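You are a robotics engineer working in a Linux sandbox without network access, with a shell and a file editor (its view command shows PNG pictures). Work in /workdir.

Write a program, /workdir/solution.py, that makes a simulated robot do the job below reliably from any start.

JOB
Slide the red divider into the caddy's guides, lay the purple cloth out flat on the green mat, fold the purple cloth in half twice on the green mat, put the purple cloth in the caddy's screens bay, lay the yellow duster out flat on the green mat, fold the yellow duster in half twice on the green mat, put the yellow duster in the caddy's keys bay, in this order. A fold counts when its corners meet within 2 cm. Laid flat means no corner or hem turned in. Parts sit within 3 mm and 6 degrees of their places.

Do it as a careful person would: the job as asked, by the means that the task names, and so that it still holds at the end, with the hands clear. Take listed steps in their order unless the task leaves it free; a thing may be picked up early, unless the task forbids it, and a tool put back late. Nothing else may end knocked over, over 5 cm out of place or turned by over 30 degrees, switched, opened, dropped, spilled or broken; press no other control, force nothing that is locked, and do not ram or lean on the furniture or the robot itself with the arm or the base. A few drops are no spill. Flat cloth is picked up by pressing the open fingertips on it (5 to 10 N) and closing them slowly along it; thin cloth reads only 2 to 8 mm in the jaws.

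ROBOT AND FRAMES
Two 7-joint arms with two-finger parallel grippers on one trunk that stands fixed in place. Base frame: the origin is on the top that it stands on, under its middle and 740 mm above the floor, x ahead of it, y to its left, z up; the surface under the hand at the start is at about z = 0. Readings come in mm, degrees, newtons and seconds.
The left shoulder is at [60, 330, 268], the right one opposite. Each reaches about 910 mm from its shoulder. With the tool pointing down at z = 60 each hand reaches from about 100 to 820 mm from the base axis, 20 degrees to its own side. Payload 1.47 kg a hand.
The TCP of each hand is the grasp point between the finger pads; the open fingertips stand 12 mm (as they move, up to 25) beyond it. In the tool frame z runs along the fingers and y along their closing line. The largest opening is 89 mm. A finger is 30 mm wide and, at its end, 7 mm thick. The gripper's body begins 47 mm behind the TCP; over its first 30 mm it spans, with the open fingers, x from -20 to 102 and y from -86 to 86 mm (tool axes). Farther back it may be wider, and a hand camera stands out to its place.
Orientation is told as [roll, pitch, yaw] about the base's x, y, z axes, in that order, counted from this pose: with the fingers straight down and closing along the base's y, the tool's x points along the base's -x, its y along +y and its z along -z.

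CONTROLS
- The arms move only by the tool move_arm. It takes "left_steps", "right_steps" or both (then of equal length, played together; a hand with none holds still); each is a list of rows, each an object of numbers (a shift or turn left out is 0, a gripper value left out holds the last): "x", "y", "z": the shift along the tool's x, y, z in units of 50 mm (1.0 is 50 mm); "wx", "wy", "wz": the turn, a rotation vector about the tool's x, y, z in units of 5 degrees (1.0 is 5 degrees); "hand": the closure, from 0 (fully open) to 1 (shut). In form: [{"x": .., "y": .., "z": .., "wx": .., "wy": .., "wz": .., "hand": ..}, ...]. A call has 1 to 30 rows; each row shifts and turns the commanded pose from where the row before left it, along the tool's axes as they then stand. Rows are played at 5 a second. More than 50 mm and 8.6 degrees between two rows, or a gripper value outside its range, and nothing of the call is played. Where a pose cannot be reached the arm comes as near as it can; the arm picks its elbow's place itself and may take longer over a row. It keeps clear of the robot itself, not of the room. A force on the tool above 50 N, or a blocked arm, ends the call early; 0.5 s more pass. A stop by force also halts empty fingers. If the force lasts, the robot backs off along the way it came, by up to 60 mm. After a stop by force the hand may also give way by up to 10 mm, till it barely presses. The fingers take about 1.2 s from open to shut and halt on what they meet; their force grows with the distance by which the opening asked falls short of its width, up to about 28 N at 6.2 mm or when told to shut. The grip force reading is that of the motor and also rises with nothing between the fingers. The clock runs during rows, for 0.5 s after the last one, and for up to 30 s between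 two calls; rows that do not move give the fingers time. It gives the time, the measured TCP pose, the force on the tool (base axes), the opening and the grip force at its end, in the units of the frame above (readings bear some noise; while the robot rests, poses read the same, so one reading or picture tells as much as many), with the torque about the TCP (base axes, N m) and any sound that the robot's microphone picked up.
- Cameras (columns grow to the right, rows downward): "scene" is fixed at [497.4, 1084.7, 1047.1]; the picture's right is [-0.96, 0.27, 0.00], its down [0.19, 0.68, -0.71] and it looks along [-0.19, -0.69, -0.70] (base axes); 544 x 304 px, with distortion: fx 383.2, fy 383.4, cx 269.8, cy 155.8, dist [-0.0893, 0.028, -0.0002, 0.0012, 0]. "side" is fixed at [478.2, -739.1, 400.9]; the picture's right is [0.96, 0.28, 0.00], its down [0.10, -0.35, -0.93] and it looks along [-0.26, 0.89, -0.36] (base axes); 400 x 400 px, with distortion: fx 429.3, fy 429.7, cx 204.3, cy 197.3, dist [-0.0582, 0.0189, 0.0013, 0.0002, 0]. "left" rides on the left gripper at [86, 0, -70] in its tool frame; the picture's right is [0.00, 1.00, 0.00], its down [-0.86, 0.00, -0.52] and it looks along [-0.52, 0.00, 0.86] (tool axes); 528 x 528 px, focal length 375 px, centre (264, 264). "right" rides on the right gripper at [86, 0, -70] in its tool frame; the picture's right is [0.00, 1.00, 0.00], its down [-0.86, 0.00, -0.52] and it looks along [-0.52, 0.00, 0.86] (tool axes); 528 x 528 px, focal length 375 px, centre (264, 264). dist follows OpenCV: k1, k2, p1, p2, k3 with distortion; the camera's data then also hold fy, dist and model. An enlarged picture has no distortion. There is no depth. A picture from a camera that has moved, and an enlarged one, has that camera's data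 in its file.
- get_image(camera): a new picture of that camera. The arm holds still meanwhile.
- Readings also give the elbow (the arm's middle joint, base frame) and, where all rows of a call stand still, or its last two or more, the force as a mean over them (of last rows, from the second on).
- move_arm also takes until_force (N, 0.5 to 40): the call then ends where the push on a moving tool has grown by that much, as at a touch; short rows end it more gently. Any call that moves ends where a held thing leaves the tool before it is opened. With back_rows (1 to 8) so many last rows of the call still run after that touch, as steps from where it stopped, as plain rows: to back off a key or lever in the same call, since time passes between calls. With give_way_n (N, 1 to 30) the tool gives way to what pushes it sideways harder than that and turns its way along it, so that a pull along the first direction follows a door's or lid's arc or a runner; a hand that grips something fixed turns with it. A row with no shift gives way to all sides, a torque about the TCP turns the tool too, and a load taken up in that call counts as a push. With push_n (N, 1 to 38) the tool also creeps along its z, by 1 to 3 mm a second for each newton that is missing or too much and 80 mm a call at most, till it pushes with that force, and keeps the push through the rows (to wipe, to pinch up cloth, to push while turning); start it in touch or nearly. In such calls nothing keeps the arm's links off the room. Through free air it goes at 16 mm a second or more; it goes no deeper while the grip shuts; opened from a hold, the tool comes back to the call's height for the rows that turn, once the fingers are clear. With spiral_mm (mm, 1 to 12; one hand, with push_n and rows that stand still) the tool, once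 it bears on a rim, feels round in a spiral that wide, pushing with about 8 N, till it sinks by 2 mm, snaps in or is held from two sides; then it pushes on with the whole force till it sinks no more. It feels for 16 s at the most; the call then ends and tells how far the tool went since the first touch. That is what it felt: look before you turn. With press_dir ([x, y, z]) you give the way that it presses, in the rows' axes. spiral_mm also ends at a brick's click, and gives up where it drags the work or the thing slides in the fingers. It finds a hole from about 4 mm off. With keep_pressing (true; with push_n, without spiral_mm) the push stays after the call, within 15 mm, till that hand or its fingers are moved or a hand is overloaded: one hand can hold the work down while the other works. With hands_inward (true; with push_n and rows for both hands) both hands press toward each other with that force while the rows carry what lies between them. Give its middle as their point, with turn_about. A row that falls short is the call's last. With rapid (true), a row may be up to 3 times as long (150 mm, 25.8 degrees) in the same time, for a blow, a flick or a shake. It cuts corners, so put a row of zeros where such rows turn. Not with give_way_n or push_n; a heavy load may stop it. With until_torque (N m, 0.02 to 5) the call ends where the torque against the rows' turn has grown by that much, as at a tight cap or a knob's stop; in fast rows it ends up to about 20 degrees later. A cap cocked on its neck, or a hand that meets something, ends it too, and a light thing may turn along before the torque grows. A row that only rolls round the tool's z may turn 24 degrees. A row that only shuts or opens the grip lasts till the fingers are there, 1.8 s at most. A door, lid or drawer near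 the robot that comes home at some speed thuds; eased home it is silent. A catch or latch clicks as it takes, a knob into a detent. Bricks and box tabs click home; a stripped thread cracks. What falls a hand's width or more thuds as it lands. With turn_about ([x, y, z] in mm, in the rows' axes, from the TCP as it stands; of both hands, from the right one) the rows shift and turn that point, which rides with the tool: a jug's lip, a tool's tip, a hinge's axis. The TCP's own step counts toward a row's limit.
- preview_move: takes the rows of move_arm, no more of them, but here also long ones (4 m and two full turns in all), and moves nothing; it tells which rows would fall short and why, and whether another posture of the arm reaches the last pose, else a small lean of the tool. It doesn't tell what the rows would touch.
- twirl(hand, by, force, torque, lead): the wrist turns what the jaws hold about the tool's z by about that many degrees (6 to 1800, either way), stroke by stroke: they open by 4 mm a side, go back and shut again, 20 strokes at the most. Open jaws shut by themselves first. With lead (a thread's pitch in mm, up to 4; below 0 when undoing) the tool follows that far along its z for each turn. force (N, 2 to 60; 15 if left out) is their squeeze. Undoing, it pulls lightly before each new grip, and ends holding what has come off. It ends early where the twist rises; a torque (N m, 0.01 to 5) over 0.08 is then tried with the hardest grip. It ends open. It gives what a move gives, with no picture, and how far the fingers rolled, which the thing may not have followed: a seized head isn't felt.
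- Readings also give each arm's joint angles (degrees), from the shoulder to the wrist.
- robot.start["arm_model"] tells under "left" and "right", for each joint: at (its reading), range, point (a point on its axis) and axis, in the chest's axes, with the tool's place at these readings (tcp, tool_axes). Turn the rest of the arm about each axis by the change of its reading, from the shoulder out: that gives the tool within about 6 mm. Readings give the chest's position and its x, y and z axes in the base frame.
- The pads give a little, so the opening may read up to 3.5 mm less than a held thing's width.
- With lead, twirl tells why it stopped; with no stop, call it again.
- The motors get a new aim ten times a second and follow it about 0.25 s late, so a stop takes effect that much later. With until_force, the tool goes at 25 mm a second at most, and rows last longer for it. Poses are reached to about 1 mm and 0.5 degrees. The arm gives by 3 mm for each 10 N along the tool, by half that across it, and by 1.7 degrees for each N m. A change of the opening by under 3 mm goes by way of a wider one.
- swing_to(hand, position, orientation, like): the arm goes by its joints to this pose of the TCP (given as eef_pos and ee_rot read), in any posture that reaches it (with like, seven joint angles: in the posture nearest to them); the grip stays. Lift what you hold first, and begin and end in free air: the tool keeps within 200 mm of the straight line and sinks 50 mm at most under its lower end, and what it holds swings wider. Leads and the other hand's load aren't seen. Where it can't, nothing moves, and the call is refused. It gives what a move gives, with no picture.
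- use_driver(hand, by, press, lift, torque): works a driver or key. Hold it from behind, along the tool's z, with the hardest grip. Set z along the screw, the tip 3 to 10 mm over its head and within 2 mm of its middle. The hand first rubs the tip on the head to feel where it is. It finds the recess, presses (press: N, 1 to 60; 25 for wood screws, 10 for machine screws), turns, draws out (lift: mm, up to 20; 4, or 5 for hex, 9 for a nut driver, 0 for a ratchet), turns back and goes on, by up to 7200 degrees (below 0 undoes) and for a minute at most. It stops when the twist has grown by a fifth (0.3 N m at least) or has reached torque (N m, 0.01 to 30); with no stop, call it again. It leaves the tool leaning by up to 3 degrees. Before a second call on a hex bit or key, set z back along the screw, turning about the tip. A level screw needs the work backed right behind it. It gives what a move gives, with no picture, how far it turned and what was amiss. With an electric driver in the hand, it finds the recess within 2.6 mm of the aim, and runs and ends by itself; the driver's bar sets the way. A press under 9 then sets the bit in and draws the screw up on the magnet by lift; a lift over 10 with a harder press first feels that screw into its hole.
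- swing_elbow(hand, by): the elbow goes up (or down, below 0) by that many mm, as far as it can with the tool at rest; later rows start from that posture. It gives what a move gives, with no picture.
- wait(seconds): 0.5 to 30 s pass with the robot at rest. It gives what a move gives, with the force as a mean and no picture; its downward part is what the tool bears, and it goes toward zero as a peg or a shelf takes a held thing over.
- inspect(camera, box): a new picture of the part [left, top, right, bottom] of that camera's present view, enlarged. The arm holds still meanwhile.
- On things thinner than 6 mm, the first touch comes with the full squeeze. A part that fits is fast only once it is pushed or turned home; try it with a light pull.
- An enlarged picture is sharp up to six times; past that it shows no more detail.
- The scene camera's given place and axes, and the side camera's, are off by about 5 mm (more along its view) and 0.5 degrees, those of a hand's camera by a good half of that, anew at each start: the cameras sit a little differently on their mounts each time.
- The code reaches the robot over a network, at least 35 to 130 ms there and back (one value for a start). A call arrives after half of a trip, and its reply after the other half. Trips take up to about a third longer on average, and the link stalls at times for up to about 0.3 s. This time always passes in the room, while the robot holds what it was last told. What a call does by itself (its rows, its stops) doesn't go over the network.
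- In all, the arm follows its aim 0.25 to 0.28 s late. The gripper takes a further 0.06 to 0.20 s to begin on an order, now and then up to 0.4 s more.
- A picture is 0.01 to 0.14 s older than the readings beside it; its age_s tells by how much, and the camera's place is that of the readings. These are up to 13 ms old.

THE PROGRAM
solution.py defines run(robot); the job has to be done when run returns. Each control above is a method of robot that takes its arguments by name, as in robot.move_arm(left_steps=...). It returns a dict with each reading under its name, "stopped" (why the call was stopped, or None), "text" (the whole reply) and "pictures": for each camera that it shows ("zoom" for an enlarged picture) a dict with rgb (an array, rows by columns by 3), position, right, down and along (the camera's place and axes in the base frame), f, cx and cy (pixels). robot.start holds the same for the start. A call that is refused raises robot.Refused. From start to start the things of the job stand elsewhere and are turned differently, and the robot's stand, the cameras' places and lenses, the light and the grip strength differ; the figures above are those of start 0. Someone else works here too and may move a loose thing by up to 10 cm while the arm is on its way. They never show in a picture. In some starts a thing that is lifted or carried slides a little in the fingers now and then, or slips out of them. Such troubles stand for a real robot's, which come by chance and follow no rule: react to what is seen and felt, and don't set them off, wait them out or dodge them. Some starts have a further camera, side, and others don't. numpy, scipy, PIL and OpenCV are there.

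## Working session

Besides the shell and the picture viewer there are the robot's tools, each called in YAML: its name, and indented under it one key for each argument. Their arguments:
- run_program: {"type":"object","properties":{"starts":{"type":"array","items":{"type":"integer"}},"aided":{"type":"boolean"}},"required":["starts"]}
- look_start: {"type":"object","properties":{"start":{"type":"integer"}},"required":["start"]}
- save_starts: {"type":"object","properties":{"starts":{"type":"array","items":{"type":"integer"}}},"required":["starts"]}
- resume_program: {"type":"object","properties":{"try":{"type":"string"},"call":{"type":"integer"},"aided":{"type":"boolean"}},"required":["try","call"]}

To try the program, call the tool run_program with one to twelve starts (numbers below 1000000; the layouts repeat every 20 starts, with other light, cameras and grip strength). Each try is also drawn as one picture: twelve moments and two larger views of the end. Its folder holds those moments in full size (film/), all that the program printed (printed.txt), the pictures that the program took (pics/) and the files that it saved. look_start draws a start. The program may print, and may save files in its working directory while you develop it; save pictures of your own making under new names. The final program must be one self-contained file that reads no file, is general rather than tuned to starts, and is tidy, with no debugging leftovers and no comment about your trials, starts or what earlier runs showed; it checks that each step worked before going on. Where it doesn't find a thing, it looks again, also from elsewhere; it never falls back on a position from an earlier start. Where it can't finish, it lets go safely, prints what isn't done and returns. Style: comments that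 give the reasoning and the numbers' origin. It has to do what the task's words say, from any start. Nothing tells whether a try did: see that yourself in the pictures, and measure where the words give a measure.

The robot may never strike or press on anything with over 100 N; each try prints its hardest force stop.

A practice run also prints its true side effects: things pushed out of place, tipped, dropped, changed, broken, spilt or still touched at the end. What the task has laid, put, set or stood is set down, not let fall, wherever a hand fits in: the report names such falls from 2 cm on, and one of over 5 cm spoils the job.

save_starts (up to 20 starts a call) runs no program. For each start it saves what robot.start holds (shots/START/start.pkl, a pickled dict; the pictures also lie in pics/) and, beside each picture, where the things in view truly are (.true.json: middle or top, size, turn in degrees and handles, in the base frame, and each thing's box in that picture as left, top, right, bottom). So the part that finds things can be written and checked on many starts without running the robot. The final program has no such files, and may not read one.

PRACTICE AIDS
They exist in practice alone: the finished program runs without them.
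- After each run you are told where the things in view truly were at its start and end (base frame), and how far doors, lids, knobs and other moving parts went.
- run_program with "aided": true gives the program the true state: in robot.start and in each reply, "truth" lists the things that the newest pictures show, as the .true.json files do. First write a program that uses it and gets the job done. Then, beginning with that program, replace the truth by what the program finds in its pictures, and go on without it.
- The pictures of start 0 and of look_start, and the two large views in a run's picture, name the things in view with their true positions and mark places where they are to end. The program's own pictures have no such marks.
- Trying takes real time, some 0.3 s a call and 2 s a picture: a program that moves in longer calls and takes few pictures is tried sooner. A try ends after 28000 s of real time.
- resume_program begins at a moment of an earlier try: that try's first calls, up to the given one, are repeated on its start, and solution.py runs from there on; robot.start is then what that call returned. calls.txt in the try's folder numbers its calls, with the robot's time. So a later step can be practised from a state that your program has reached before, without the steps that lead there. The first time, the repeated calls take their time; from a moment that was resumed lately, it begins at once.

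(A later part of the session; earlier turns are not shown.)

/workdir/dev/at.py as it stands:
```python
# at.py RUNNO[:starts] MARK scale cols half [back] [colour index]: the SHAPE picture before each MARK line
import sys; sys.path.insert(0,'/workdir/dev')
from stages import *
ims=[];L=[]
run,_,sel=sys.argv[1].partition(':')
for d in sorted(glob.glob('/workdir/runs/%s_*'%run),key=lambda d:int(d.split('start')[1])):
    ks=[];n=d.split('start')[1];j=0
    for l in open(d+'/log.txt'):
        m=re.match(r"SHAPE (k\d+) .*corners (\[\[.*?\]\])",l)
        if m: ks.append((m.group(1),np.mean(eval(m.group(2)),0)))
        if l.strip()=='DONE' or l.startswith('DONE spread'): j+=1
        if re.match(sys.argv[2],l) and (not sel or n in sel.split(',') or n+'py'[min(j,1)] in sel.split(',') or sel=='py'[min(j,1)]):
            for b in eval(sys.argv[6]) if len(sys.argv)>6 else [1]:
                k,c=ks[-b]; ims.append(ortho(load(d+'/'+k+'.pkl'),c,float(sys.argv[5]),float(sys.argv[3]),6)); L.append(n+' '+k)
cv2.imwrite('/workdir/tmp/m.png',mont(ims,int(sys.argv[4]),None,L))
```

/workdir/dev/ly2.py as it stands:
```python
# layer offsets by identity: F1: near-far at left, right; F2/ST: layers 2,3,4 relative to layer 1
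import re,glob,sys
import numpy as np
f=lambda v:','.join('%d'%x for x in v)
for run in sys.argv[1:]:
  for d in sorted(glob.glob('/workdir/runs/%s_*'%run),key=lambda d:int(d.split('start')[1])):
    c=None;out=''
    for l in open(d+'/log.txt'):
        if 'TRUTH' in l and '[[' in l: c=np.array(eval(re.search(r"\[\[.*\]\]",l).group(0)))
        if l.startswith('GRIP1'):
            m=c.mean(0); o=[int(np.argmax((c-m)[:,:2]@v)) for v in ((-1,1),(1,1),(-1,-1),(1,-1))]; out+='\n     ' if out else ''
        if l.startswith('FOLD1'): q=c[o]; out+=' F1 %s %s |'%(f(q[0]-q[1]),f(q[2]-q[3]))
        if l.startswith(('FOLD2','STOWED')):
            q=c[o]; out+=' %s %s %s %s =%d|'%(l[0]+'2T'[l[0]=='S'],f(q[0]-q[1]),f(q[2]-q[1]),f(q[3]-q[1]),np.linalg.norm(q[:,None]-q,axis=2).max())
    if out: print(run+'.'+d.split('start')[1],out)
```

run_program:
  starts: [32,33,34,35,36,37,38,39,40,41,42,43]
  aided: true

```text
start 32: the program ran to its end; ended at 922 s after 398 calls; force stops 0; side effects: none; picture: runs/071_start32/film.png
truly, at the start (base frame, mm): red divider middle [273.0, -20.0, 34.0], turned 2.0 degrees; purple cloth middle [248.0, 497.0, 20.0], its own corners [[263.0, 506.0, 1.0], [242.0, 410.0, 1.0], [242.0, 420.0, 2.0], [193.0, 580.0, 1.0]], 21% lying open; green mat top [320.0, 190.0, 2.0], turned 90.0 degrees; caddy's screens bay top [240.0, -165.0, 4.0], turned -90.0 degrees; yellow duster middle [456.0, 494.0, 20.0], its own corners [[497.0, 484.0, 1.0], [463.0, 382.0, 1.0], [393.0, 466.0, 38.0], [493.0, 584.0, 1.0]], 28% lying open; caddy's keys bay top [420.0, -165.0, 4.0], turned -90.0 degrees; divider stand middle [273.0, -20.0, 11.0], turned 2.0 degrees; cleaning caddy middle [330.0, -165.0, 23.0], turned -90.0 degrees
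truly, at the end (base frame, mm): red divider middle [329.0, -165.0, 33.0], turned 90.0 degrees; purple cloth middle [235.0, -167.0, 8.0], its own corners [[177.0, -117.0, 20.0], [180.0, -104.0, 15.0], [180.0, -105.0, 13.0], [176.0, -108.0, 5.0]], 26% lying open; green mat top [320.0, 190.0, 2.0], turned 90.0 degrees; caddy's screens bay top [239.0, -165.0, 4.0], turned -90.0 degrees; yellow duster middle [409.0, -158.0, 7.0], its own corners [[343.0, -105.0, 8.0], [343.0, -113.0, 5.0], [339.0, -113.0, 19.0], [340.0, -106.0, 14.0]], 26% lying open; caddy's keys bay top [419.0, -165.0, 4.0], turned -90.0 degrees; cleaning caddy middle [329.0, -165.0, 23.0], turned -90.0 degrees; divider stand middle [273.0, -20.0, 11.0], turned 2.0 degrees; lead plug middle [260.0, -408.0, 7.0], turned 0.0 degrees; lead plug middle [296.0, -428.0, 7.0], turned 0.0 degrees; lead plug middle [188.0, -398.0, 7.0], turned 0.0 degrees; lead plug middle [224.0, -448.0, 7.0], turned 0.0 degrees

start 33: the program ran to its end; ended at 639 s after 279 calls; force stops 0; side effects: none; picture: runs/071_start33/film.png
truly, at the start (base frame, mm): red divider middle [232.0, -31.0, 34.0], turned 3.0 degrees; purple cloth middle [249.0, 497.0, 20.0], its own corners [[263.0, 506.0, 1.0], [242.0, 410.0, 1.0], [243.0, 420.0, 2.0], [193.0, 580.0, 1.0]], 21% lying open; green mat top [320.0, 190.0, 2.0], turned 90.0 degrees; caddy's screens bay top [240.0, -165.0, 4.0], turned -90.0 degrees; yellow duster middle [456.0, 494.0, 20.0], its own corners [[497.0, 484.0, 1.0], [463.0, 382.0, 1.0], [393.0, 466.0, 38.0], [493.0, 584.0, 1.0]], 28% lying open; caddy's keys bay top [420.0, -165.0, 4.0], turned -90.0 degrees; divider stand middle [232.0, -31.0, 11.0], turned 3.0 degrees;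 cleaning caddy middle [330.0, -165.0, 23.0], turned -90.0 degrees
truly, at the end (base frame, mm): red divider middle [331.0, -165.0, 33.0], turned 90.0 degrees; purple cloth middle [235.0, -163.0, 11.0], its own corners [[155.0, -114.0, 5.0], [167.0, -111.0, 9.0], [170.0, -111.0, 12.0], [207.0, -102.0, 5.0]], 25% lying open; green mat top [320.0, 190.0, 2.0], turned 90.0 degrees; caddy's screens bay top [240.0, -165.0, 4.0], turned -90.0 degrees; yellow duster middle [414.0, -168.0, 8.0], its own corners [[356.0, -100.0, 7.0], [352.0, -124.0, 5.0], [337.0, -130.0, 17.0], [353.0, -103.0, 14.0]], 27% lying open; caddy's keys bay top [420.0, -165.0, 4.0], turned -90.0 degrees; cleaning caddy middle [330.0, -165.0, 23.0], turned -90.0 degrees; divider stand middle [232.0, -31.0, 11.0], turned 3.0 degrees; lead plug middle [260.0, -408.0, 7.0], turned 0.0 degrees; lead plug middle [296.0, -428.0, 7.0], turned 0.0 degrees; lead plug middle [188.0, -398.0, 7.0], turned 0.0 degrees; lead plug middle [224.0, -448.0, 7.0], turned 0.0 degrees

start 34: the program ran to its end; ended at 652 s after 274 calls; force stops 0; side effects: none; picture: runs/071_start34/film.png
truly, at the start (base frame, mm): red divider middle [313.0, -27.0, 34.0], turned 0.0 degrees; purple cloth middle [248.0, 497.0, 20.0], its own corners [[263.0, 506.0, 1.0], [242.0, 410.0, 1.0], [242.0, 420.0, 2.0], [193.0, 580.0, 1.0]], 21% lying open; green mat top [320.0, 190.0, 2.0], turned 90.0 degrees; caddy's screens bay top [240.0, -165.0, 4.0], turned -90.0 degrees; yellow duster middle [456.0, 494.0, 20.0], its own corners [[497.0, 484.0, 1.0], [463.0, 382.0, 1.0], [393.0, 466.0, 38.0], [493.0, 584.0, 1.0]], 28% lying open; caddy's keys bay top [420.0, -165.0, 4.0], turned -90.0 degrees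; divider stand middle [313.0, -27.0, 11.0], turned 0.0 degrees; cleaning caddy middle [330.0, -165.0, 23.0], turned -90.0 degrees
truly, at the end (base frame, mm): red divider middle [330.0, -165.0, 33.0], turned 90.0 degrees; purple cloth middle [239.0, -164.0, 9.0], its own corners [[172.0, -103.0, 5.0], [176.0, -105.0, 14.0], [167.0, -118.0, 13.0], [205.0, -106.0, 5.0]], 26% lying open; green mat top [320.0, 190.0, 2.0], turned 90.0 degrees; caddy's screens bay top [240.0, -165.0, 4.0], turned -90.0 degrees; yellow duster middle [412.0, -161.0, 8.0], its own corners [[349.0, -108.0, 7.0], [354.0, -109.0, 5.0], [341.0, -111.0, 21.0], [345.0, -106.0, 15.0]], 26% lying open; caddy's keys bay top [420.0, -164.0, 4.0], turned -90.0 degrees; cleaning caddy middle [330.0, -165.0, 23.0], turned -90.0 degrees; divider stand middle [313.0, -27.0, 11.0], turned 0.0 degrees; lead plug middle [260.0, -408.0, 7.0], turned 0.0 degrees; lead plug middle [296.0, -428.0, 7.0], turned 0.0 degrees; lead plug middle [188.0, -398.0, 7.0], turned 0.0 degrees; lead plug middle [224.0, -448.0, 7.0], turned 0.0 degrees

start 35: the program ran to its end; ended at 718 s after 306 calls; force stops 0; side effects: none; picture: runs/071_start35/film.png
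truly, at the start (base frame, mm): red divider middle [282.0, -28.0, 34.0], turned -3.0 degrees; purple cloth middle [249.0, 497.0, 20.0], its own corners [[263.0, 506.0, 1.0], [242.0, 410.0, 1.0], [243.0, 420.0, 2.0], [193.0, 580.0, 1.0]], 21% lying open; green mat top [320.0, 190.0, 2.0], turned 90.0 degrees; caddy's screens bay top [240.0, -165.0, 4.0], turned -90.0 degrees; yellow duster middle [456.0, 494.0, 20.0], its own corners [[497.0, 484.0, 1.0], [463.0, 382.0, 1.0], [393.0, 466.0, 38.0], [493.0, 584.0, 1.0]], 28% lying open; caddy's keys bay top [420.0, -165.0, 4.0], turned -90.0 degrees; divider stand middle [282.0, -28.0, 11.0], turned -3.0 degrees; cleaning caddy middle [330.0, -165.0, 23.0], turned -90.0 degrees
truly, at the end (base frame, mm): red divider middle [330.0, -164.0, 33.0], turned 90.0 degrees; purple cloth middle [234.0, -168.0, 7.0], its own corners [[168.0, -112.0, 6.0], [174.0, -112.0, 14.0], [172.0, -112.0, 17.0], [169.0, -115.0, 5.0]], 25% lying open; green mat top [320.0, 190.0, 2.0], turned 90.0 degrees; caddy's screens bay top [240.0, -164.0, 4.0], turned -90.0 degrees; yellow duster middle [409.0, -169.0, 8.0], its own corners [[338.0, -125.0, 8.0], [346.0, -127.0, 5.0], [332.0, -131.0, 16.0], [346.0, -106.0, 6.0]], 27% lying open; caddy's keys bay top [420.0, -165.0, 4.0], turned -90.0 degrees; cleaning caddy middle [330.0, -165.0, 23.0], turned -90.0 degrees; divider stand middle [282.0, -30.0, 11.0], turned -3.0 degrees; lead plug middle [260.0, -408.0, 7.0], turned 0.0 degrees; lead plug middle [296.0, -428.0, 7.0], turned 0.0 degrees; lead plug middle [188.0, -398.0, 7.0], turned 0.0 degrees; lead plug middle [224.0, -448.0, 7.0], turned 0.0 degrees

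start 36: the program ran to its end; ended at 708 s after 298 calls; force stops 0; side effects: none; picture: runs/071_start36/film.png
truly, at the start (base frame, mm): red divider middle [293.0, -24.0, 34.0], turned 4.0 degrees; purple cloth middle [248.0, 497.0, 20.0], its own corners [[263.0, 506.0, 1.0], [242.0, 410.0, 1.0], [242.0, 420.0, 2.0], [193.0, 580.0, 1.0]], 21% lying open; green mat top [320.0, 190.0, 2.0], turned 90.0 degrees; caddy's screens bay top [240.0, -165.0, 4.0], turned -90.0 degrees; yellow duster middle [456.0, 494.0, 20.0], its own corners [[497.0, 484.0, 1.0], [463.0, 382.0, 1.0], [393.0, 466.0, 38.0], [493.0, 584.0, 1.0]], 28% lying open; caddy's keys bay top [420.0, -165.0, 4.0], turned -90.0 degrees; divider stand middle [293.0, -24.0, 11.0], turned 4.0 degrees; cleaning caddy middle [330.0, -165.0, 23.0], turned -90.0 degrees
truly, at the end (base frame, mm): red divider middle [329.0, -166.0, 33.0], turned 90.0 degrees; purple cloth middle [233.0, -162.0, 7.0], its own corners [[171.0, -102.0, 6.0], [173.0, -101.0, 14.0], [172.0, -105.0, 19.0], [171.0, -108.0, 5.0]], 26% lying open; green mat top [320.0, 190.0, 2.0], turned 90.0 degrees; caddy's screens bay top [239.0, -165.0, 4.0], turned -90.0 degrees; yellow duster middle [410.0, -165.0, 7.0], its own corners [[345.0, -108.0, 7.0], [348.0, -114.0, 5.0], [350.0, -113.0, 25.0], [358.0, -121.0, 10.0]], 26% lying open; caddy's keys bay top [419.0, -165.0, 4.0], turned -90.0 degrees; cleaning caddy middle [329.0, -165.0, 23.0], turned -90.0 degrees; divider stand middle [293.0, -24.0, 11.0], turned 4.0 degrees; lead plug middle [260.0, -408.0, 7.0], turned 0.0 degrees; lead plug middle [296.0, -428.0, 7.0], turned 0.0 degrees; lead plug middle [188.0, -398.0, 7.0], turned 0.0 degrees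; lead plug middle [224.0, -448.0, 7.0], turned 0.0 degrees

start 37: the program ran to its end; ended at 781 s after 332 calls; force stops 0; side effects: none; picture: runs/071_start37/film.png
truly, at the start (base frame, mm): red divider middle [323.0, -24.0, 34.0], turned -1.0 degrees; purple cloth middle [249.0, 497.0, 20.0], its own corners [[263.0, 506.0, 1.0], [242.0, 410.0, 1.0], [243.0, 420.0, 2.0], [193.0, 580.0, 1.0]], 21% lying open; green mat top [320.0, 190.0, 2.0], turned 90.0 degrees; caddy's screens bay top [240.0, -165.0, 4.0], turned -90.0 degrees; yellow duster middle [456.0, 494.0, 20.0], its own corners [[497.0, 484.0, 1.0], [463.0, 382.0, 1.0], [393.0, 466.0, 38.0], [493.0, 584.0, 1.0]], 28% lying open; caddy's keys bay top [420.0, -165.0, 4.0], turned -90.0 degrees; divider stand middle [323.0, -24.0, 11.0], turned -1.0 degrees; cleaning caddy middle [330.0, -165.0, 23.0], turned -90.0 degrees
truly, at the end (base frame, mm): red divider middle [330.0, -164.0, 33.0], turned 90.0 degrees; purple cloth middle [234.0, -163.0, 9.0], its own corners [[167.0, -109.0, 5.0], [171.0, -108.0, 5.0], [165.0, -115.0, 11.0], [192.0, -129.0, 5.0]], 26% lying open; green mat top [320.0, 190.0, 2.0], turned 90.0 degrees; caddy's screens bay top [240.0, -165.0, 4.0], turned -90.0 degrees; yellow duster middle [420.0, -162.0, 7.0], its own corners [[361.0, -100.0, 7.0], [363.0, -103.0, 5.0], [361.0, -108.0, 18.0], [362.0, -99.0, 14.0]], 25% lying open; caddy's keys bay top [420.0, -165.0, 4.0], turned -90.0 degrees; cleaning caddy middle [330.0, -165.0, 23.0], turned -90.0 degrees; divider stand middle [323.0, -24.0, 11.0], turned -1.0 degrees; lead plug middle [260.0, -408.0, 7.0], turned 0.0 degrees; lead plug middle [296.0, -428.0, 7.0], turned 0.0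 degrees; lead plug middle [188.0, -398.0, 7.0], turned 0.0 degrees; lead plug middle [224.0, -448.0, 7.0], turned 0.0 degrees

start 38: the program ran to its end; ended at 735 s after 319 calls; force stops 0; side effects: none; picture: runs/071_start38/film.png
truly, at the start (base frame, mm): red divider middle [259.0, -27.0, 34.0], turned 0.0 degrees; purple cloth middle [249.0, 497.0, 20.0], its own corners [[263.0, 506.0, 1.0], [242.0, 410.0, 1.0], [243.0, 420.0, 2.0], [193.0, 580.0, 1.0]], 21% lying open; green mat top [320.0, 190.0, 2.0], turned 90.0 degrees; caddy's screens bay top [240.0, -165.0, 4.0], turned -90.0 degrees; yellow duster middle [456.0, 494.0, 20.0], its own corners [[497.0, 484.0, 1.0], [463.0, 382.0, 1.0], [393.0, 466.0, 38.0], [493.0, 584.0, 1.0]], 28% lying open; caddy's keys bay top [420.0, -165.0, 4.0], turned -90.0 degrees; divider stand middle [259.0, -27.0, 11.0], turned 0.0 degrees; cleaning caddy middle [330.0, -165.0, 23.0], turned -90.0 degrees
truly, at the end (base frame, mm): red divider middle [330.0, -164.0, 33.0], turned 90.0 degrees; purple cloth middle [236.0, -160.0, 7.0], its own corners [[175.0, -103.0, 5.0], [172.0, -104.0, 13.0], [171.0, -107.0, 17.0], [172.0, -107.0, 5.0]], 25% lying open; green mat top [320.0, 190.0, 2.0], turned 90.0 degrees; caddy's screens bay top [240.0, -165.0, 4.0], turned -90.0 degrees; yellow duster middle [410.0, -159.0, 7.0], its own corners [[343.0, -105.0, 12.0], [349.0, -108.0, 5.0], [341.0, -113.0, 21.0], [340.0, -107.0, 14.0]], 27% lying open; caddy's keys bay top [420.0, -165.0, 4.0], turned -90.0 degrees; cleaning caddy middle [330.0, -165.0, 23.0], turned -90.0 degrees; divider stand middle [259.0, -27.0, 11.0], turned 0.0 degrees; lead plug middle [260.0, -408.0, 7.0], turned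 0.0 degrees; lead plug middle [296.0, -428.0, 7.0], turned 0.0 degrees; lead plug middle [188.0, -398.0, 7.0], turned 0.0 degrees; lead plug middle [224.0, -448.0, 7.0], turned 0.0 degrees

start 39: the program ran to its end; ended at 666 s after 284 calls; force stops 0; side effects: none; picture: runs/071_start39/film.png
truly, at the start (base frame, mm): red divider middle [247.0, -29.0, 34.0], turned 1.0 degrees; purple cloth middle [248.0, 497.0, 20.0], its own corners [[263.0, 506.0, 1.0], [242.0, 410.0, 1.0], [242.0, 420.0, 2.0], [193.0, 580.0, 1.0]], 21% lying open; green mat top [320.0, 190.0, 2.0], turned 90.0 degrees; caddy's screens bay top [240.0, -165.0, 4.0], turned -90.0 degrees; yellow duster middle [456.0, 494.0, 20.0], its own corners [[497.0, 484.0, 1.0], [463.0, 382.0, 1.0], [393.0, 466.0, 38.0], [493.0, 584.0, 1.0]], 28% lying open; caddy's keys bay top [420.0, -165.0, 4.0], turned -90.0 degrees; divider stand middle [247.0, -29.0, 11.0], turned 1.0 degrees; cleaning caddy middle [330.0, -165.0, 23.0], turned -90.0 degrees
truly, at the end (base frame, mm): red divider middle [329.0, -166.0, 33.0], turned 90.0 degrees; purple cloth middle [240.0, -171.0, 10.0], its own corners [[177.0, -107.0, 5.0], [186.0, -104.0, 9.0], [184.0, -110.0, 8.0], [222.0, -141.0, 5.0]], 25% lying open; green mat top [320.0, 190.0, 2.0], turned 90.0 degrees; caddy's screens bay top [240.0, -165.0, 4.0], turned -90.0 degrees; yellow duster middle [408.0, -164.0, 8.0], its own corners [[339.0, -112.0, 8.0], [342.0, -117.0, 5.0], [336.0, -122.0, 18.0], [339.0, -113.0, 18.0]], 26% lying open; caddy's keys bay top [420.0, -165.0, 4.0], turned -90.0 degrees; cleaning caddy middle [330.0, -165.0, 23.0], turned -90.0 degrees; divider stand middle [247.0, -29.0, 11.0], turned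 1.0 degrees; lead plug middle [260.0, -408.0, 7.0], turned 0.0 degrees; lead plug middle [296.0, -428.0, 7.0], turned 0.0 degrees; lead plug middle [188.0, -398.0, 7.0], turned 0.0 degrees; lead plug middle [224.0, -448.0, 7.0], turned 0.0 degrees

start 40: the program ran to its end; ended at 632 s after 272 calls; force stops 0; side effects: none; picture: runs/071_start40/film.png
truly, at the start (base frame, mm): red divider middle [303.0, -27.0, 34.0], turned -1.0 degrees; purple cloth middle [249.0, 497.0, 20.0], its own corners [[263.0, 506.0, 1.0], [242.0, 410.0, 1.0], [243.0, 420.0, 2.0], [193.0, 580.0, 1.0]], 21% lying open; green mat top [320.0, 190.0, 2.0], turned 90.0 degrees; caddy's screens bay top [240.0, -165.0, 4.0], turned -90.0 degrees; yellow duster middle [456.0, 494.0, 20.0], its own corners [[497.0, 484.0, 1.0], [463.0, 382.0, 1.0], [393.0, 466.0, 38.0], [493.0, 584.0, 1.0]], 28% lying open; caddy's keys bay top [420.0, -165.0, 4.0], turned -90.0 degrees; divider stand middle [303.0, -27.0, 11.0], turned -1.0 degrees; cleaning caddy middle [330.0, -165.0, 23.0], turned -90.0 degrees
truly, at the end (base frame, mm): red divider middle [332.0, -165.0, 33.0], turned 90.0 degrees; purple cloth middle [235.0, -162.0, 7.0], its own corners [[172.0, -103.0, 6.0], [176.0, -102.0, 12.0], [173.0, -106.0, 19.0], [174.0, -107.0, 5.0]], 25% lying open; green mat top [320.0, 190.0, 2.0], turned 90.0 degrees; caddy's screens bay top [241.0, -165.0, 4.0], turned -90.0 degrees; yellow duster middle [419.0, -162.0, 7.0], its own corners [[356.0, -103.0, 8.0], [360.0, -106.0, 6.0], [358.0, -104.0, 20.0], [359.0, -101.0, 14.0]], 26% lying open; caddy's keys bay top [421.0, -165.0, 4.0], turned -90.0 degrees; cleaning caddy middle [331.0, -165.0, 23.0], turned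 -90.0 degrees; divider stand middle [303.0, -30.0, 11.0], turned -1.0 degrees; lead plug middle [260.0, -408.0, 7.0], turned 0.0 degrees; lead plug middle [296.0, -428.0, 7.0], turned 0.0 degrees; lead plug middle [188.0, -398.0, 7.0], turned 0.0 degrees; lead plug middle [224.0, -448.0, 7.0], turned 0.0 degrees

start 41: the program ran to its end; ended at 1095 s after 473 calls; force stops 0; side effects: none; picture: runs/071_start41/film.png
truly, at the start (base frame, mm): red divider middle [203.0, -25.0, 34.0], turned -8.0 degrees; purple cloth middle [249.0, 497.0, 20.0], its own corners [[263.0, 506.0, 1.0], [242.0, 410.0, 1.0], [243.0, 420.0, 2.0], [193.0, 580.0, 1.0]], 21% lying open; green mat top [320.0, 190.0, 2.0], turned 90.0 degrees; caddy's screens bay top [240.0, -165.0, 4.0], turned -90.0 degrees; yellow duster middle [456.0, 494.0, 20.0], its own corners [[497.0, 484.0, 1.0], [463.0, 382.0, 1.0], [393.0, 466.0, 38.0], [493.0, 584.0, 1.0]], 28% lying open; caddy's keys bay top [420.0, -165.0, 4.0], turned -90.0 degrees; cleaning caddy middle [330.0, -165.0, 23.0], turned -90.0 degrees; divider stand middle [203.0, -25.0, 11.0], turned -8.0 degrees
truly, at the end (base frame, mm): red divider middle [330.0, -165.0, 33.0], turned 90.0 degrees; purple cloth middle [235.0, -168.0, 8.0], its own corners [[177.0, -111.0, 5.0], [169.0, -117.0, 13.0], [168.0, -107.0, 15.0], [175.0, -110.0, 5.0]], 25% lying open; green mat top [320.0, 190.0, 2.0], turned 90.0 degrees; caddy's screens bay top [240.0, -165.0, 4.0], turned -90.0 degrees; yellow duster middle [415.0, -157.0, 7.0], its own corners [[351.0, -99.0, 10.0], [352.0, -104.0, 5.0], [351.0, -104.0, 19.0], [351.0, -100.0, 16.0]], 26% lying open; caddy's keys bay top [420.0, -165.0, 4.0], turned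 -90.0 degrees; cleaning caddy middle [330.0, -165.0, 23.0], turned -90.0 degrees; divider stand middle [203.0, -25.0, 11.0], turned -8.0 degrees; lead plug middle [260.0, -408.0, 7.0], turned 0.0 degrees; lead plug middle [296.0, -428.0, 7.0], turned 0.0 degrees; lead plug middle [188.0, -398.0, 7.0], turned 0.0 degrees; lead plug middle [224.0, -448.0, 7.0], turned 0.0 degrees

start 42: the program ran to its end; ended at 701 s after 296 calls; force stops 0; side effects: none; picture: runs/071_start42/film.png
truly, at the start (base frame, mm): red divider middle [270.0, -32.0, 34.0], turned -4.0 degrees; purple cloth middle [249.0, 497.0, 20.0], its own corners [[263.0, 506.0, 1.0], [242.0, 410.0, 1.0], [243.0, 420.0, 2.0], [193.0, 580.0, 1.0]], 21% lying open; green mat top [320.0, 190.0, 2.0], turned 90.0 degrees; caddy's screens bay top [240.0, -165.0, 4.0], turned -90.0 degrees; yellow duster middle [456.0, 494.0, 20.0], its own corners [[497.0, 484.0, 1.0], [463.0, 382.0, 1.0], [393.0, 466.0, 38.0], [493.0, 584.0, 1.0]], 28% lying open; caddy's keys bay top [420.0, -165.0, 4.0], turned -90.0 degrees; divider stand middle [270.0, -32.0, 11.0], turned -4.0 degrees; cleaning caddy middle [330.0, -165.0, 23.0], turned -90.0 degrees
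truly, at the end (base frame, mm): red divider middle [330.0, -165.0, 33.0], turned 90.0 degrees; purple cloth middle [235.0, -164.0, 8.0], its own corners [[166.0, -107.0, 5.0], [168.0, -106.0, 6.0], [162.0, -121.0, 9.0], [169.0, -129.0, 5.0]], 26% lying open; green mat top [320.0, 190.0, 2.0], turned 90.0 degrees; caddy's screens bay top [240.0, -165.0, 4.0], turned -90.0 degrees; yellow duster middle [409.0, -164.0, 8.0], its own corners [[337.0, -116.0, 12.0], [341.0, -120.0, 5.0], [333.0, -133.0, 17.0], [339.0, -118.0, 20.0]], 26% lying open; caddy's keys bay top [420.0, -165.0, 4.0], turned -90.0 degrees; cleaning caddy middle [330.0, -165.0, 23.0], turned -90.0 degrees; divider stand middle [270.0, -32.0, 11.0], turned -4.0 degrees; lead plug middle [260.0, -408.0, 7.0], turned 0.0 degrees; lead plug middle [296.0, -428.0, 7.0], turned 0.0 degrees; lead plug middle [188.0, -398.0, 7.0], turned 0.0 degrees; lead plug middle [224.0, -448.0, 7.0], turned 0.0 degrees

start 43: the program ran to its end; ended at 1230 s after 525 calls; force stops 0; side effects: none; picture: runs/071_start43/film.png
truly, at the start (base frame, mm): red divider middle [307.0, -29.0, 34.0], turned 1.0 degrees; purple cloth middle [249.0, 497.0, 20.0], its own corners [[263.0, 506.0, 1.0], [242.0, 410.0, 1.0], [243.0, 420.0, 2.0], [193.0, 580.0, 1.0]], 21% lying open; green mat top [320.0, 190.0, 2.0], turned 90.0 degrees; caddy's screens bay top [240.0, -165.0, 4.0], turned -90.0 degrees; yellow duster middle [456.0, 494.0, 20.0], its own corners [[497.0, 484.0, 1.0], [463.0, 382.0, 1.0], [393.0, 466.0, 38.0], [493.0, 584.0, 1.0]], 28% lying open; caddy's keys bay top [420.0, -165.0, 4.0], turned -90.0 degrees; divider stand middle [307.0, -29.0, 11.0], turned 1.0 degrees;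 cleaning caddy middle [330.0, -165.0, 23.0], turned -90.0 degrees
truly, at the end (base frame, mm): red divider middle [329.0, -164.0, 33.0], turned 90.0 degrees; purple cloth middle [232.0, -173.0, 8.0], its own corners [[170.0, -119.0, 5.0], [164.0, -116.0, 9.0], [153.0, -132.0, 8.0], [173.0, -130.0, 5.0]], 27% lying open; green mat top [320.0, 190.0, 2.0], turned 90.0 degrees; caddy's screens bay top [239.0, -165.0, 4.0], turned -90.0 degrees; yellow duster middle [413.0, -161.0, 9.0], its own corners [[371.0, -85.0, 12.0], [355.0, -113.0, 16.0], [347.0, -113.0, 5.0], [372.0, -100.0, 24.0]], 26% lying open; caddy's keys bay top [419.0, -165.0, 4.0], turned -90.0 degrees; cleaning caddy middle [329.0, -165.0, 23.0], turned -90.0 degrees; divider stand middle [307.0, -26.0, 11.0], turned 1.0 degrees; lead plug middle [260.0, -408.0, 7.0], turned 0.0 degrees; lead plug middle [296.0, -428.0, 7.0], turned 0.0 degrees; lead plug middle [188.0, -398.0, 7.0], turned 0.0 degrees; lead plug middle [224.0, -448.0, 7.0], turned 0.0 degrees
```

```bash
cd /workdir; python3 dev/sum.py 071 | sed 's/ S[0-9]*\b//g; s/ i / i/g'; python3 dev/ly2.py 071 | sed 's/F1[^|]*|//g'; cat dev/hg.py; python3 dev/hg.py 071
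```

```text
071.32     F2 5,3,1 0,12,2 -4,2,10 =13| ST 4,3,8 4,4,10 1,-9,15 =17|
       F2 2,6,2 0,9,8 -1,2,12 =12| ST 0,8,3 -3,7,9 -4,0,14 =14|
071.33   F2 1,6,0 0,5,8 -4,-4,7 =13| ST -52,-12,0 -40,-9,4 -37,-9,7 =53|
       F2 1,8,2 2,9,10 -2,0,14 =14| F2 6,20,0 7,22,6 5,18,10 =23| ST 4,24,2 1,21,9 -15,-6,12 =36|
071.34   F2 -3,3,0 1,6,10 -2,-1,10 =11| F2 2,10,0 6,14,9 2,6,9 =17| ST -33,3,0 -29,1,9 -38,-12,8 =40|
       F2 1,6,2 9,16,7 0,10,12 =19| ST -5,1,2 -9,3,10 -13,-2,16 =20|
071.35   F2 1,4,0 7,5,9 2,3,9 =12| F2 4,10,0 11,16,7 8,15,8 =20| ST -1,3,1 5,3,9 3,3,12 =12|
        F2 -8,-4,3 1,14,2 -10,-2,11 =21| F2 -4,7,1 4,25,2 -4,15,8 =25| ST -8,2,3 0,21,1 -14,-4,11 =30|
071.36   F2 1,6,0 4,10,7 4,7,11 =13| ST 0,6,1 2,7,9 1,3,14 =14|
        F2 -1,4,0 9,-1,5 -3,6,14 =16| ST -3,6,2 10,-7,5 2,1,20 =20|
071.37   F2 6,6,0 10,13,3 4,2,11 =16| ST -25,20,0 -21,21,0 -27,14,6 =32|
         F2 0,3,0 -6,10,5 -6,1,9 =12| ST -2,3,2 -1,4,9 -2,-5,13 =14|
071.38   F2 5,4,0 2,4,8 1,1,11 =12| ST 3,4,0 0,3,8 -1,0,12 =13|
       F2 3,13,4 -1,11,9 -1,1,11 =14| F2 5,17,3 1,18,6 0,11,12 =19| ST -6,3,7 -9,1,9 -8,-5,16 =18|
071.39   F2 -2,5,0 1,12,7 -3,1,6 =13| ST -45,34,0 -36,37,4 -38,31,3 =56|
       F2 2,10,0 5,18,9 4,14,10 =20| ST -3,5,3 -3,4,13 -6,-5,13 =15|
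071.40   F2 1,7,0 -1,6,6 -2,1,11 =12| ST -2,4,1 2,5,7 -1,1,14 =14|
       F2 0,7,2 1,10,4 2,6,11 =12| ST -4,3,2 -1,5,8 -2,2,14 =14|
071.41   F2 1,3,0 1,2,3 0,-3,9 =10| F2 5,15,0 6,15,1 6,16,7 =18| F2 7,25,0 7,24,1 5,21,7 =25| F2 8,27,0 8,28,1 8,26,7 =29| F2 9,29,0 10,32,1 10,30,7 =33|
        F2 -1,-2,0 -1,14,6 -3,2,6 =17| ST -2,1,0 -9,4,10 -8,-6,8 =14|
       F2 1,4,4 2,4,11 0,0,10 =11| ST -1,5,5 -1,4,11 -1,0,14 =14|
071.42   F2 2,12,0 -1,8,0 -2,0,6 =14| F2 4,20,0 1,19,0 2,16,6 =20| F2 8,27,0 5,26,0 6,24,5 =28| ST -3,22,0 -1,23,1 -7,8,4 =23|
       F2 2,8,3 9,14,10 4,4,12 =19| F2 3,15,1 12,23,6 8,16,6 =26| ST -4,4,7 -2,2,15 -8,-13,12 =19|
071.43   F2 1,6,0 4,14,5 -11,-1,3 =21| F2 0,13,0 2,21,5 -13,10,3 =21| F2 3,19,0 7,29,4 -7,21,3 =30| ST -3,11,0 -9,14,4 -20,-2,3 =21|
           
       F2 3,-4,5 6,18,5 4,4,19 =22| ST 8,0,11 24,28,7 25,13,19 =37|
import re,glob,sys
import numpy as np
f=lambda v:','.join('%d'%x for x in v)
for run in sys.argv[1:]:
  for d in sorted(glob.glob('/workdir/runs/%s_*'%run),key=lambda d:int(d.split('start')[1])):
    opt=''
    for l in open(d+'/log.txt'):
        if l.startswith('OPT'): opt=re.sub(r"[(),']","",l[4:].strip())
        if 'TRUTH' in l and '[[' in l: c=np.array(eval(re.search(r"\[\[.*\]\]",l).group(0)))
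        if l.startswith('GRIP1'): m=c.mean(0); o=[int(np.argmax((c-m)[:,:2]@v)) for v in ((-1,1),(1,1),(-1,-1),(1,-1))]; tk=[]
        if l.startswith('TAKE') and 'left' not in l: tk=globals().get('tk',[])+[l.split()[1]+':'+l.split()[-1][:-1]]
        if l.startswith(('FOLD2','STOWED','HANG')):
            q=c[o]; s='%s %s %s =%d'%(f(q[0]-q[1]),f(q[2]-q[1]),f(q[3]-q[1]),np.linalg.norm(q[:,None]-q,axis=2).max())
            if l[0]=='F': F=s
            elif l[0]=='H': H=s
            else: print(run+'.'+d.split('start')[1],'PY'[int(c[0,0]>300)],opt[-22:],' '.join(tk),'|',F,'| H',H,'| ST',s)
071.32 P 0.26 20.5:3.3 | 5,3,1 0,12,2 -4,2,10 =13 | H 3,14,-3 -1,14,-2 1,21,9 =22 | ST 4,3,8 4,4,10 1,-9,15 =17
071.32 Y 0.26 20.5:4.6 | 2,6,2 0,9,8 -1,2,12 =12 | H -1,22,-15 -3,27,-15 -10,28,-4 =31 | ST 0,8,3 -3,7,9 -4,0,14 =14
071.33 P 0.26 20.5:2.8 | 1,6,0 0,5,8 -4,-4,7 =13 | H -23,2,18 -10,18,17 -8,18,19 =29 | ST -52,-12,0 -40,-9,4 -37,-9,7 =53
071.33 Y 0.26 20.5:2.4 22:3.4 | 6,20,0 7,22,6 5,18,10 =23 | H 3,17,-34 2,25,-30 -20,33,12 =53 | ST 4,24,2 1,21,9 -15,-6,12 =36
071.34 P 0.26 20.5:2.5 22:3.0 | 2,10,0 6,14,9 2,6,9 =17 | H -19,10,-2 -18,25,0 -34,25,23 =48 | ST -33,3,0 -29,1,9 -38,-12,8 =40
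071.34 Y 0.26 20.5:3.2 | 1,6,2 9,16,7 0,10,12 =19 | H -3,27,-10 -5,32,-11 -17,39,0 =42 | ST -5,1,2 -9,3,10 -13,-2,16 =20
071.35 P 0.32 33:2.5 20.5:2.7 22:3.5 | 4,10,0 11,16,7 8,15,8 =20 | H -3,7,-2 7,25,-2 0,25,0 =26 | ST -1,3,1 5,3,9 3,3,12 =12
071.35 Y 0.32 20.5:9.3 22:3.0 | -4,7,1 4,25,2 -4,15,8 =25 | H -11,21,-3 1,16,-23 -21,32,19 =50 | ST -8,2,3 0,21,1 -14,-4,11 =30
071.36 P 0.26 20.5:3.0 | 1,6,0 4,10,7 4,7,11 =13 | H 1,2,-5 1,28,-6 -6,29,-1 =29 | ST 0,6,1 2,7,9 1,3,14 =14
071.36 Y 0.26 20.5:3.2 | -1,4,0 9,-1,5 -3,6,14 =16 | H -4,18,-14 9,24,0 -5,33,-4 =33 | ST -3,6,2 10,-7,5 2,1,20 =20
071.37 P 0.26 20.5:3.3 | 6,6,0 10,13,3 4,2,11 =16 | H -2,2,-4 -5,18,-7 -19,29,10 =36 | ST -25,20,0 -21,21,0 -27,14,6 =32
071.37 Y 0.26 20.5:3.4 | 0,3,0 -6,10,5 -6,1,9 =12 | H -3,15,-15 0,23,-18 -7,28,-6 =29 | ST -2,3,2 -1,4,9 -2,-5,13 =14
071.38 P 0.32 20.5:2.8 | 5,4,0 2,4,8 1,1,11 =12 | H 6,3,-3 -1,24,-3 -9,28,2 =29 | ST 3,4,0 0,3,8 -1,0,12 =13
071.38 Y 0.32 20.5:2.6 22:3.2 | 5,17,3 1,18,6 0,11,12 =19 | H -7,21,-12 -10,25,-7 -22,30,9 =38 | ST -6,3,7 -9,1,9 -8,-5,16 =18
071.39 P 0.32 33:2.1 20.5:2.8 | -2,5,0 1,12,7 -3,1,6 =13 | H -11,19,0 -1,32,1 -25,28,23 =44 | ST -45,34,0 -36,37,4 -38,31,3 =56
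071.39 Y 0.32 20.5:3.6 | 2,10,0 5,18,9 4,14,10 =20 | H -14,32,-14 -12,38,-15 -18,44,3 =47 | ST -3,5,3 -3,4,13 -6,-5,13 =15
071.40 P 0.32 20.5:3.6 | 1,7,0 -1,6,6 -2,1,11 =12 | H -7,1,-2 -5,22,-4 -19,27,5 =33 | ST -2,4,1 2,5,7 -1,1,14 =14
071.40 Y 0.32 20.5:3.1 | 0,7,2 1,10,4 2,6,11 =12 | H -6,18,-5 -2,20,-7 -9,27,1 =28 | ST -4,3,2 -1,5,8 -2,2,14 =14
071.41 P 0.32 20.5:3.2 | -1,-2,0 -1,14,6 -3,2,6 =17 | H -2,2,1 -11,17,1 -10,19,18 =28 | ST -2,1,0 -9,4,10 -8,-6,8 =14
071.41 Y 0.32 20.5:3.2 | 1,4,4 2,4,11 0,0,10 =11 | H -3,27,-12 -4,29,-12 -8,35,-7 =36 | ST -1,5,5 -1,4,11 -1,0,14 =14
071.42 P 0.26 20.5:2.3 22:9.3 24:2.8 | 8,27,0 5,26,0 6,24,5 =28 | H -1,-1,-19 -3,11,-18 -11,18,1 =29 | ST -3,22,0 -1,23,1 -7,8,4 =23
071.42 Y 0.26 20.5:2.7 22:2.8 | 3,15,1 12,23,6 8,16,6 =26 | H -7,23,-9 -5,25,-8 -14,26,14 =32 | ST -4,4,7 -2,2,15 -8,-13,12 =19
071.43 P 0.26 20.5:2.7 22:8.3 24:2.9 | 3,19,0 7,29,4 -7,21,3 =30 | H -3,-1,-8 -13,20,-10 -25,31,12 =43 | ST -3,11,0 -9,14,4 -20,-2,3 =21
071.43 Y 0.26 20.5:2.8 | 3,-4,5 6,18,5 4,4,19 =22 | H -18,45,1 -6,49,-26 -3,63,-9 =63 | ST 8,0,11 24,28,7 25,13,19 =37Traceback (most recent call last):
  File "/workdir/dev/sum.py", line 35, in <module>
    elif l.startswith('PRINT'): out.append(l[l.index('('):])
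                                             ~~~~~~~^^^^^
ValueError: substring not found
```

```bash
cd /workdir; python3 dev/at.py 071 "STOWED" 1.35 6 90
```

```text
(no output)
```

View /workdir/tmp/m.png

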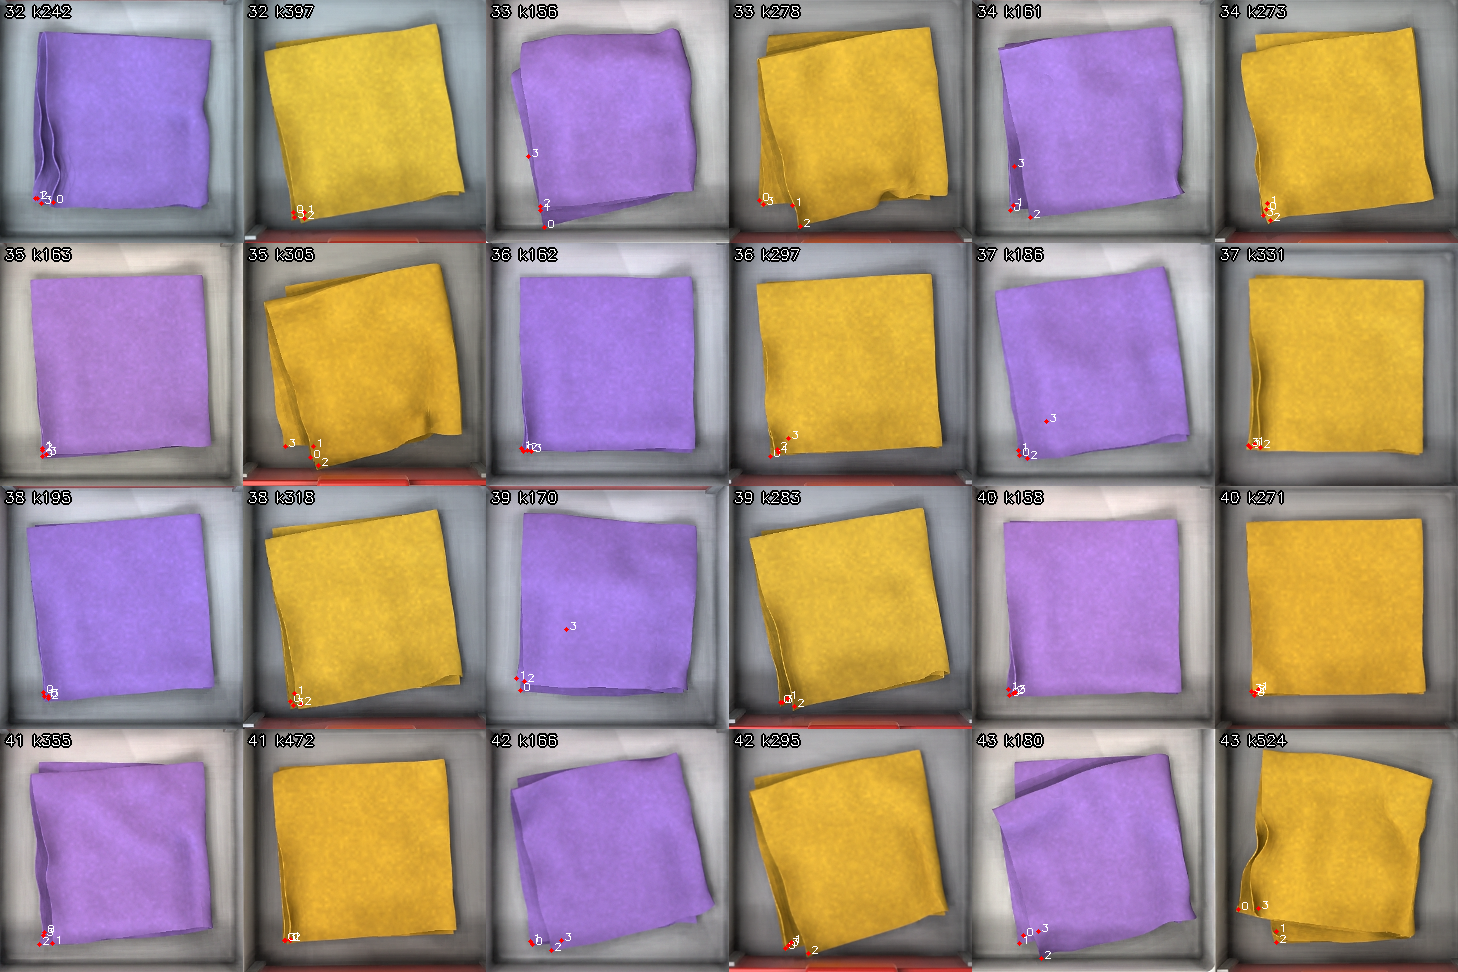

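```bash
cd /workdir; sed -i "s/out.append(l\[l.index('('):\])/out.append(l[-40:])/" dev/sum.py; python3 dev/sum.py 071 | sed 's/ S[0-9][0-9]*\b//g; s/ i\b//g; s/\.0*\b//g'; grep -h "STOWING =" old/src*/p6.py | sort | uniq -c; grep -l "STOWING\|(-60\|(-112" dev/*.py; ls -t dev | head -40 | tr '\n' ' '
```

```text
32 026 C s p | D part tug tug FLAT F1:13 over 0 1 miss4,2 F1:16 over 0 0 miss7,2 F1:15 over 0 0 miss8,4 lack18 F2:13 m14 (22) ST:17 m33 out-21 bay, but its corners do not seem to meet | D part tug tug FLAT x F1:15 over 3 3 miss3,3 lack16 F2:12 m9 (31) ST:14 m14 out-8 | T1766
33 026 C s p | D part tug FLAT F1:6 over 2 1 miss3,2 lack16 F2:13 m11 (29) ST:53 m25 out-4 | D part tug FLAT F1:12 over 3 4 miss2,3 lack14 F2:14 m12 F2:23 m11 (53) ST:36 m62 out-6 bay, but its corners do not seem to meet | T1438
34 026 C s p p | D part FLAT F1:2 over 0 3 miss7,4 lack18 F2:11 m11 F2:17 m14 (48) ST:40 m20 out-15 | D part tug FLAT F1:17 over 0 1 miss4,3 lack13 F2:19 m40 (42) ST:20 m24 out-10 | T1420
35 032 C s p | D !#68 part !#85 FLAT !#101 x F1:5 over 1 4 miss4,2 lack17 F2:12 m8 F2:20 m14 (26) ST:12 m11 out-16 | D !#186 part tug FLAT !#236 x !#240 F1:37 over -28 4 F1:17 over 0 4 miss7,2 lack18 F2:21 m19 F2:25 m43 (50) ST:30 m48 out-2 bay, but its corners do not seem to meet | T1509
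36 026 C s p | D part tug FLAT F1:6 over 3 0 miss4,4 lack20 F2:13 m10 (29) ST:14 m9 out-20 | D part tug FLAT F1:10 over 3 3 miss2,3 F1:10 over 2 0 miss7,2 lack23 F2:16 m11 (33) ST:20 m8 out-18 | T1504
37 026 C s p p | D part !#91 tug tug FLAT F1:5 over 1 0 miss5,2 lack18 F2:16 m14 (36) ST:32 m8 out-13 | D part tug FLAT F1:19 over 5 1 miss7,6 F1:18 over 3 0 miss4,4 F1:16 over 3 0 miss7,2 lack17 F2:12 m16 (29) ST:14 m10 out-20 | T1607
38 032 C s p | D part tug tug FLAT F1:6 over 2 2 miss4,2 lack20 F2:12 m7 (29) ST:13 m9 out-17 | D part tug FLAT F1:14 over 1 2 miss4,4 lack16 F2:14 m17 F2:19 m11 (38) ST:18 m14 out-10 | T1449
39 032 C s p | D part tug !#100 FLAT !#118 x F1:5 over 2 0 miss5,4 lack17 F2:13 m17 (44) ST:56 m15 out-18 | D part tug FLAT F1:14 over 5 3 miss4,3 lack22 F2:20 m15 (47) ST:15 m15 out-7 | T1413
40 032 C s p | D part tug FLAT F1:6 over 1 3 miss4,3 lack19 F2:12 m11 (33) ST:14 m8 out-19 | D part tug FLAT F1:10 over 5 4 miss3,4 lack19 F2:12 m10 (28) ST:14 m7 out-23 | T1409
41 032 C s p p p p | D !#96 part FLAT F1:5 over 2 4 miss2,1 lack14 F2:10 m8 F2:18 m36 F2:25 m39 F2:29 m9 F2:33 m39 AGAIN shake D part tug tug FLAT F1:5 over 0 0 miss4,3 F1:9 over 0 0 miss5,5 lack17 F2:17 m16 (28) ST:14 m18 out-16 | D x part tug FLAT F1:17 over 5 5 miss5,3 lack15 F2:11 m8 (36) ST:14 m7 out-18 | T2245
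42 026 C s p | D part FLAT F1:6 over 4 2 miss3,2 lack14 F2:14 m16 F2:20 m14 F2:28 m12 (29) ST:23 m24 out-11 | D !#185 x part tug FLAT F1:22 over 5 5 miss4,3 lack16 F2:19 m14 F2:26 m21 (32) ST:19 m22 out-3 | T1518
43 026 C s p | D part FLAT F1:5 over 2 0 miss2,2 lack14 F2:21 m25 F2:21 m30 F2:30 m48 (43) ST:21 m62 out-4 bay, but its corners do not seem to meet | D part tug tug FLAT F1:16 over 6 5 miss3,4 F1:22 over 3 0 miss12,2 F1:26 over 3 -18 F1:30 over 4 -10 miss11,5 F1:30 over 3 3 miss13,4 F1:25 over 3 0 miss14,4 AGAIN shake D part tug tug FLAT F1:20 over 4 3 miss7,3 lack15 F2:22 m19 (63) ST:37 m34 out-12 bay, but its corners do not seem to meet | T2434
      7     STOWING = ((-112, 130), (-60, 95), (-20, 60), (14, 42), (38, 14))
      1     STOWING = ((-112, 130), (-60, 95), (-20, 60), (18, 42), (46, 14))
      1     STOWING = ((-112, 130), (-60, 95), (-20, 60), (20, 42), (46, 14))
dev/b10.py
dev/b12.py
sum.py ed.py f2u.py d5.py b13.py f2z.py f2y.py lk.py b12.py hg.py b11.py lg.py f2x.py f2w.py f2v.py g2.py fl.py b10.py f1d.py dr.py d4.py rs.py pc.py sb.py ly2.py b9.py f1c.py f1b.py st.py b7.py f2.py f1.py b8.py rl.py h2.py uh.py h1.py at.py sh.py ly.py 
```

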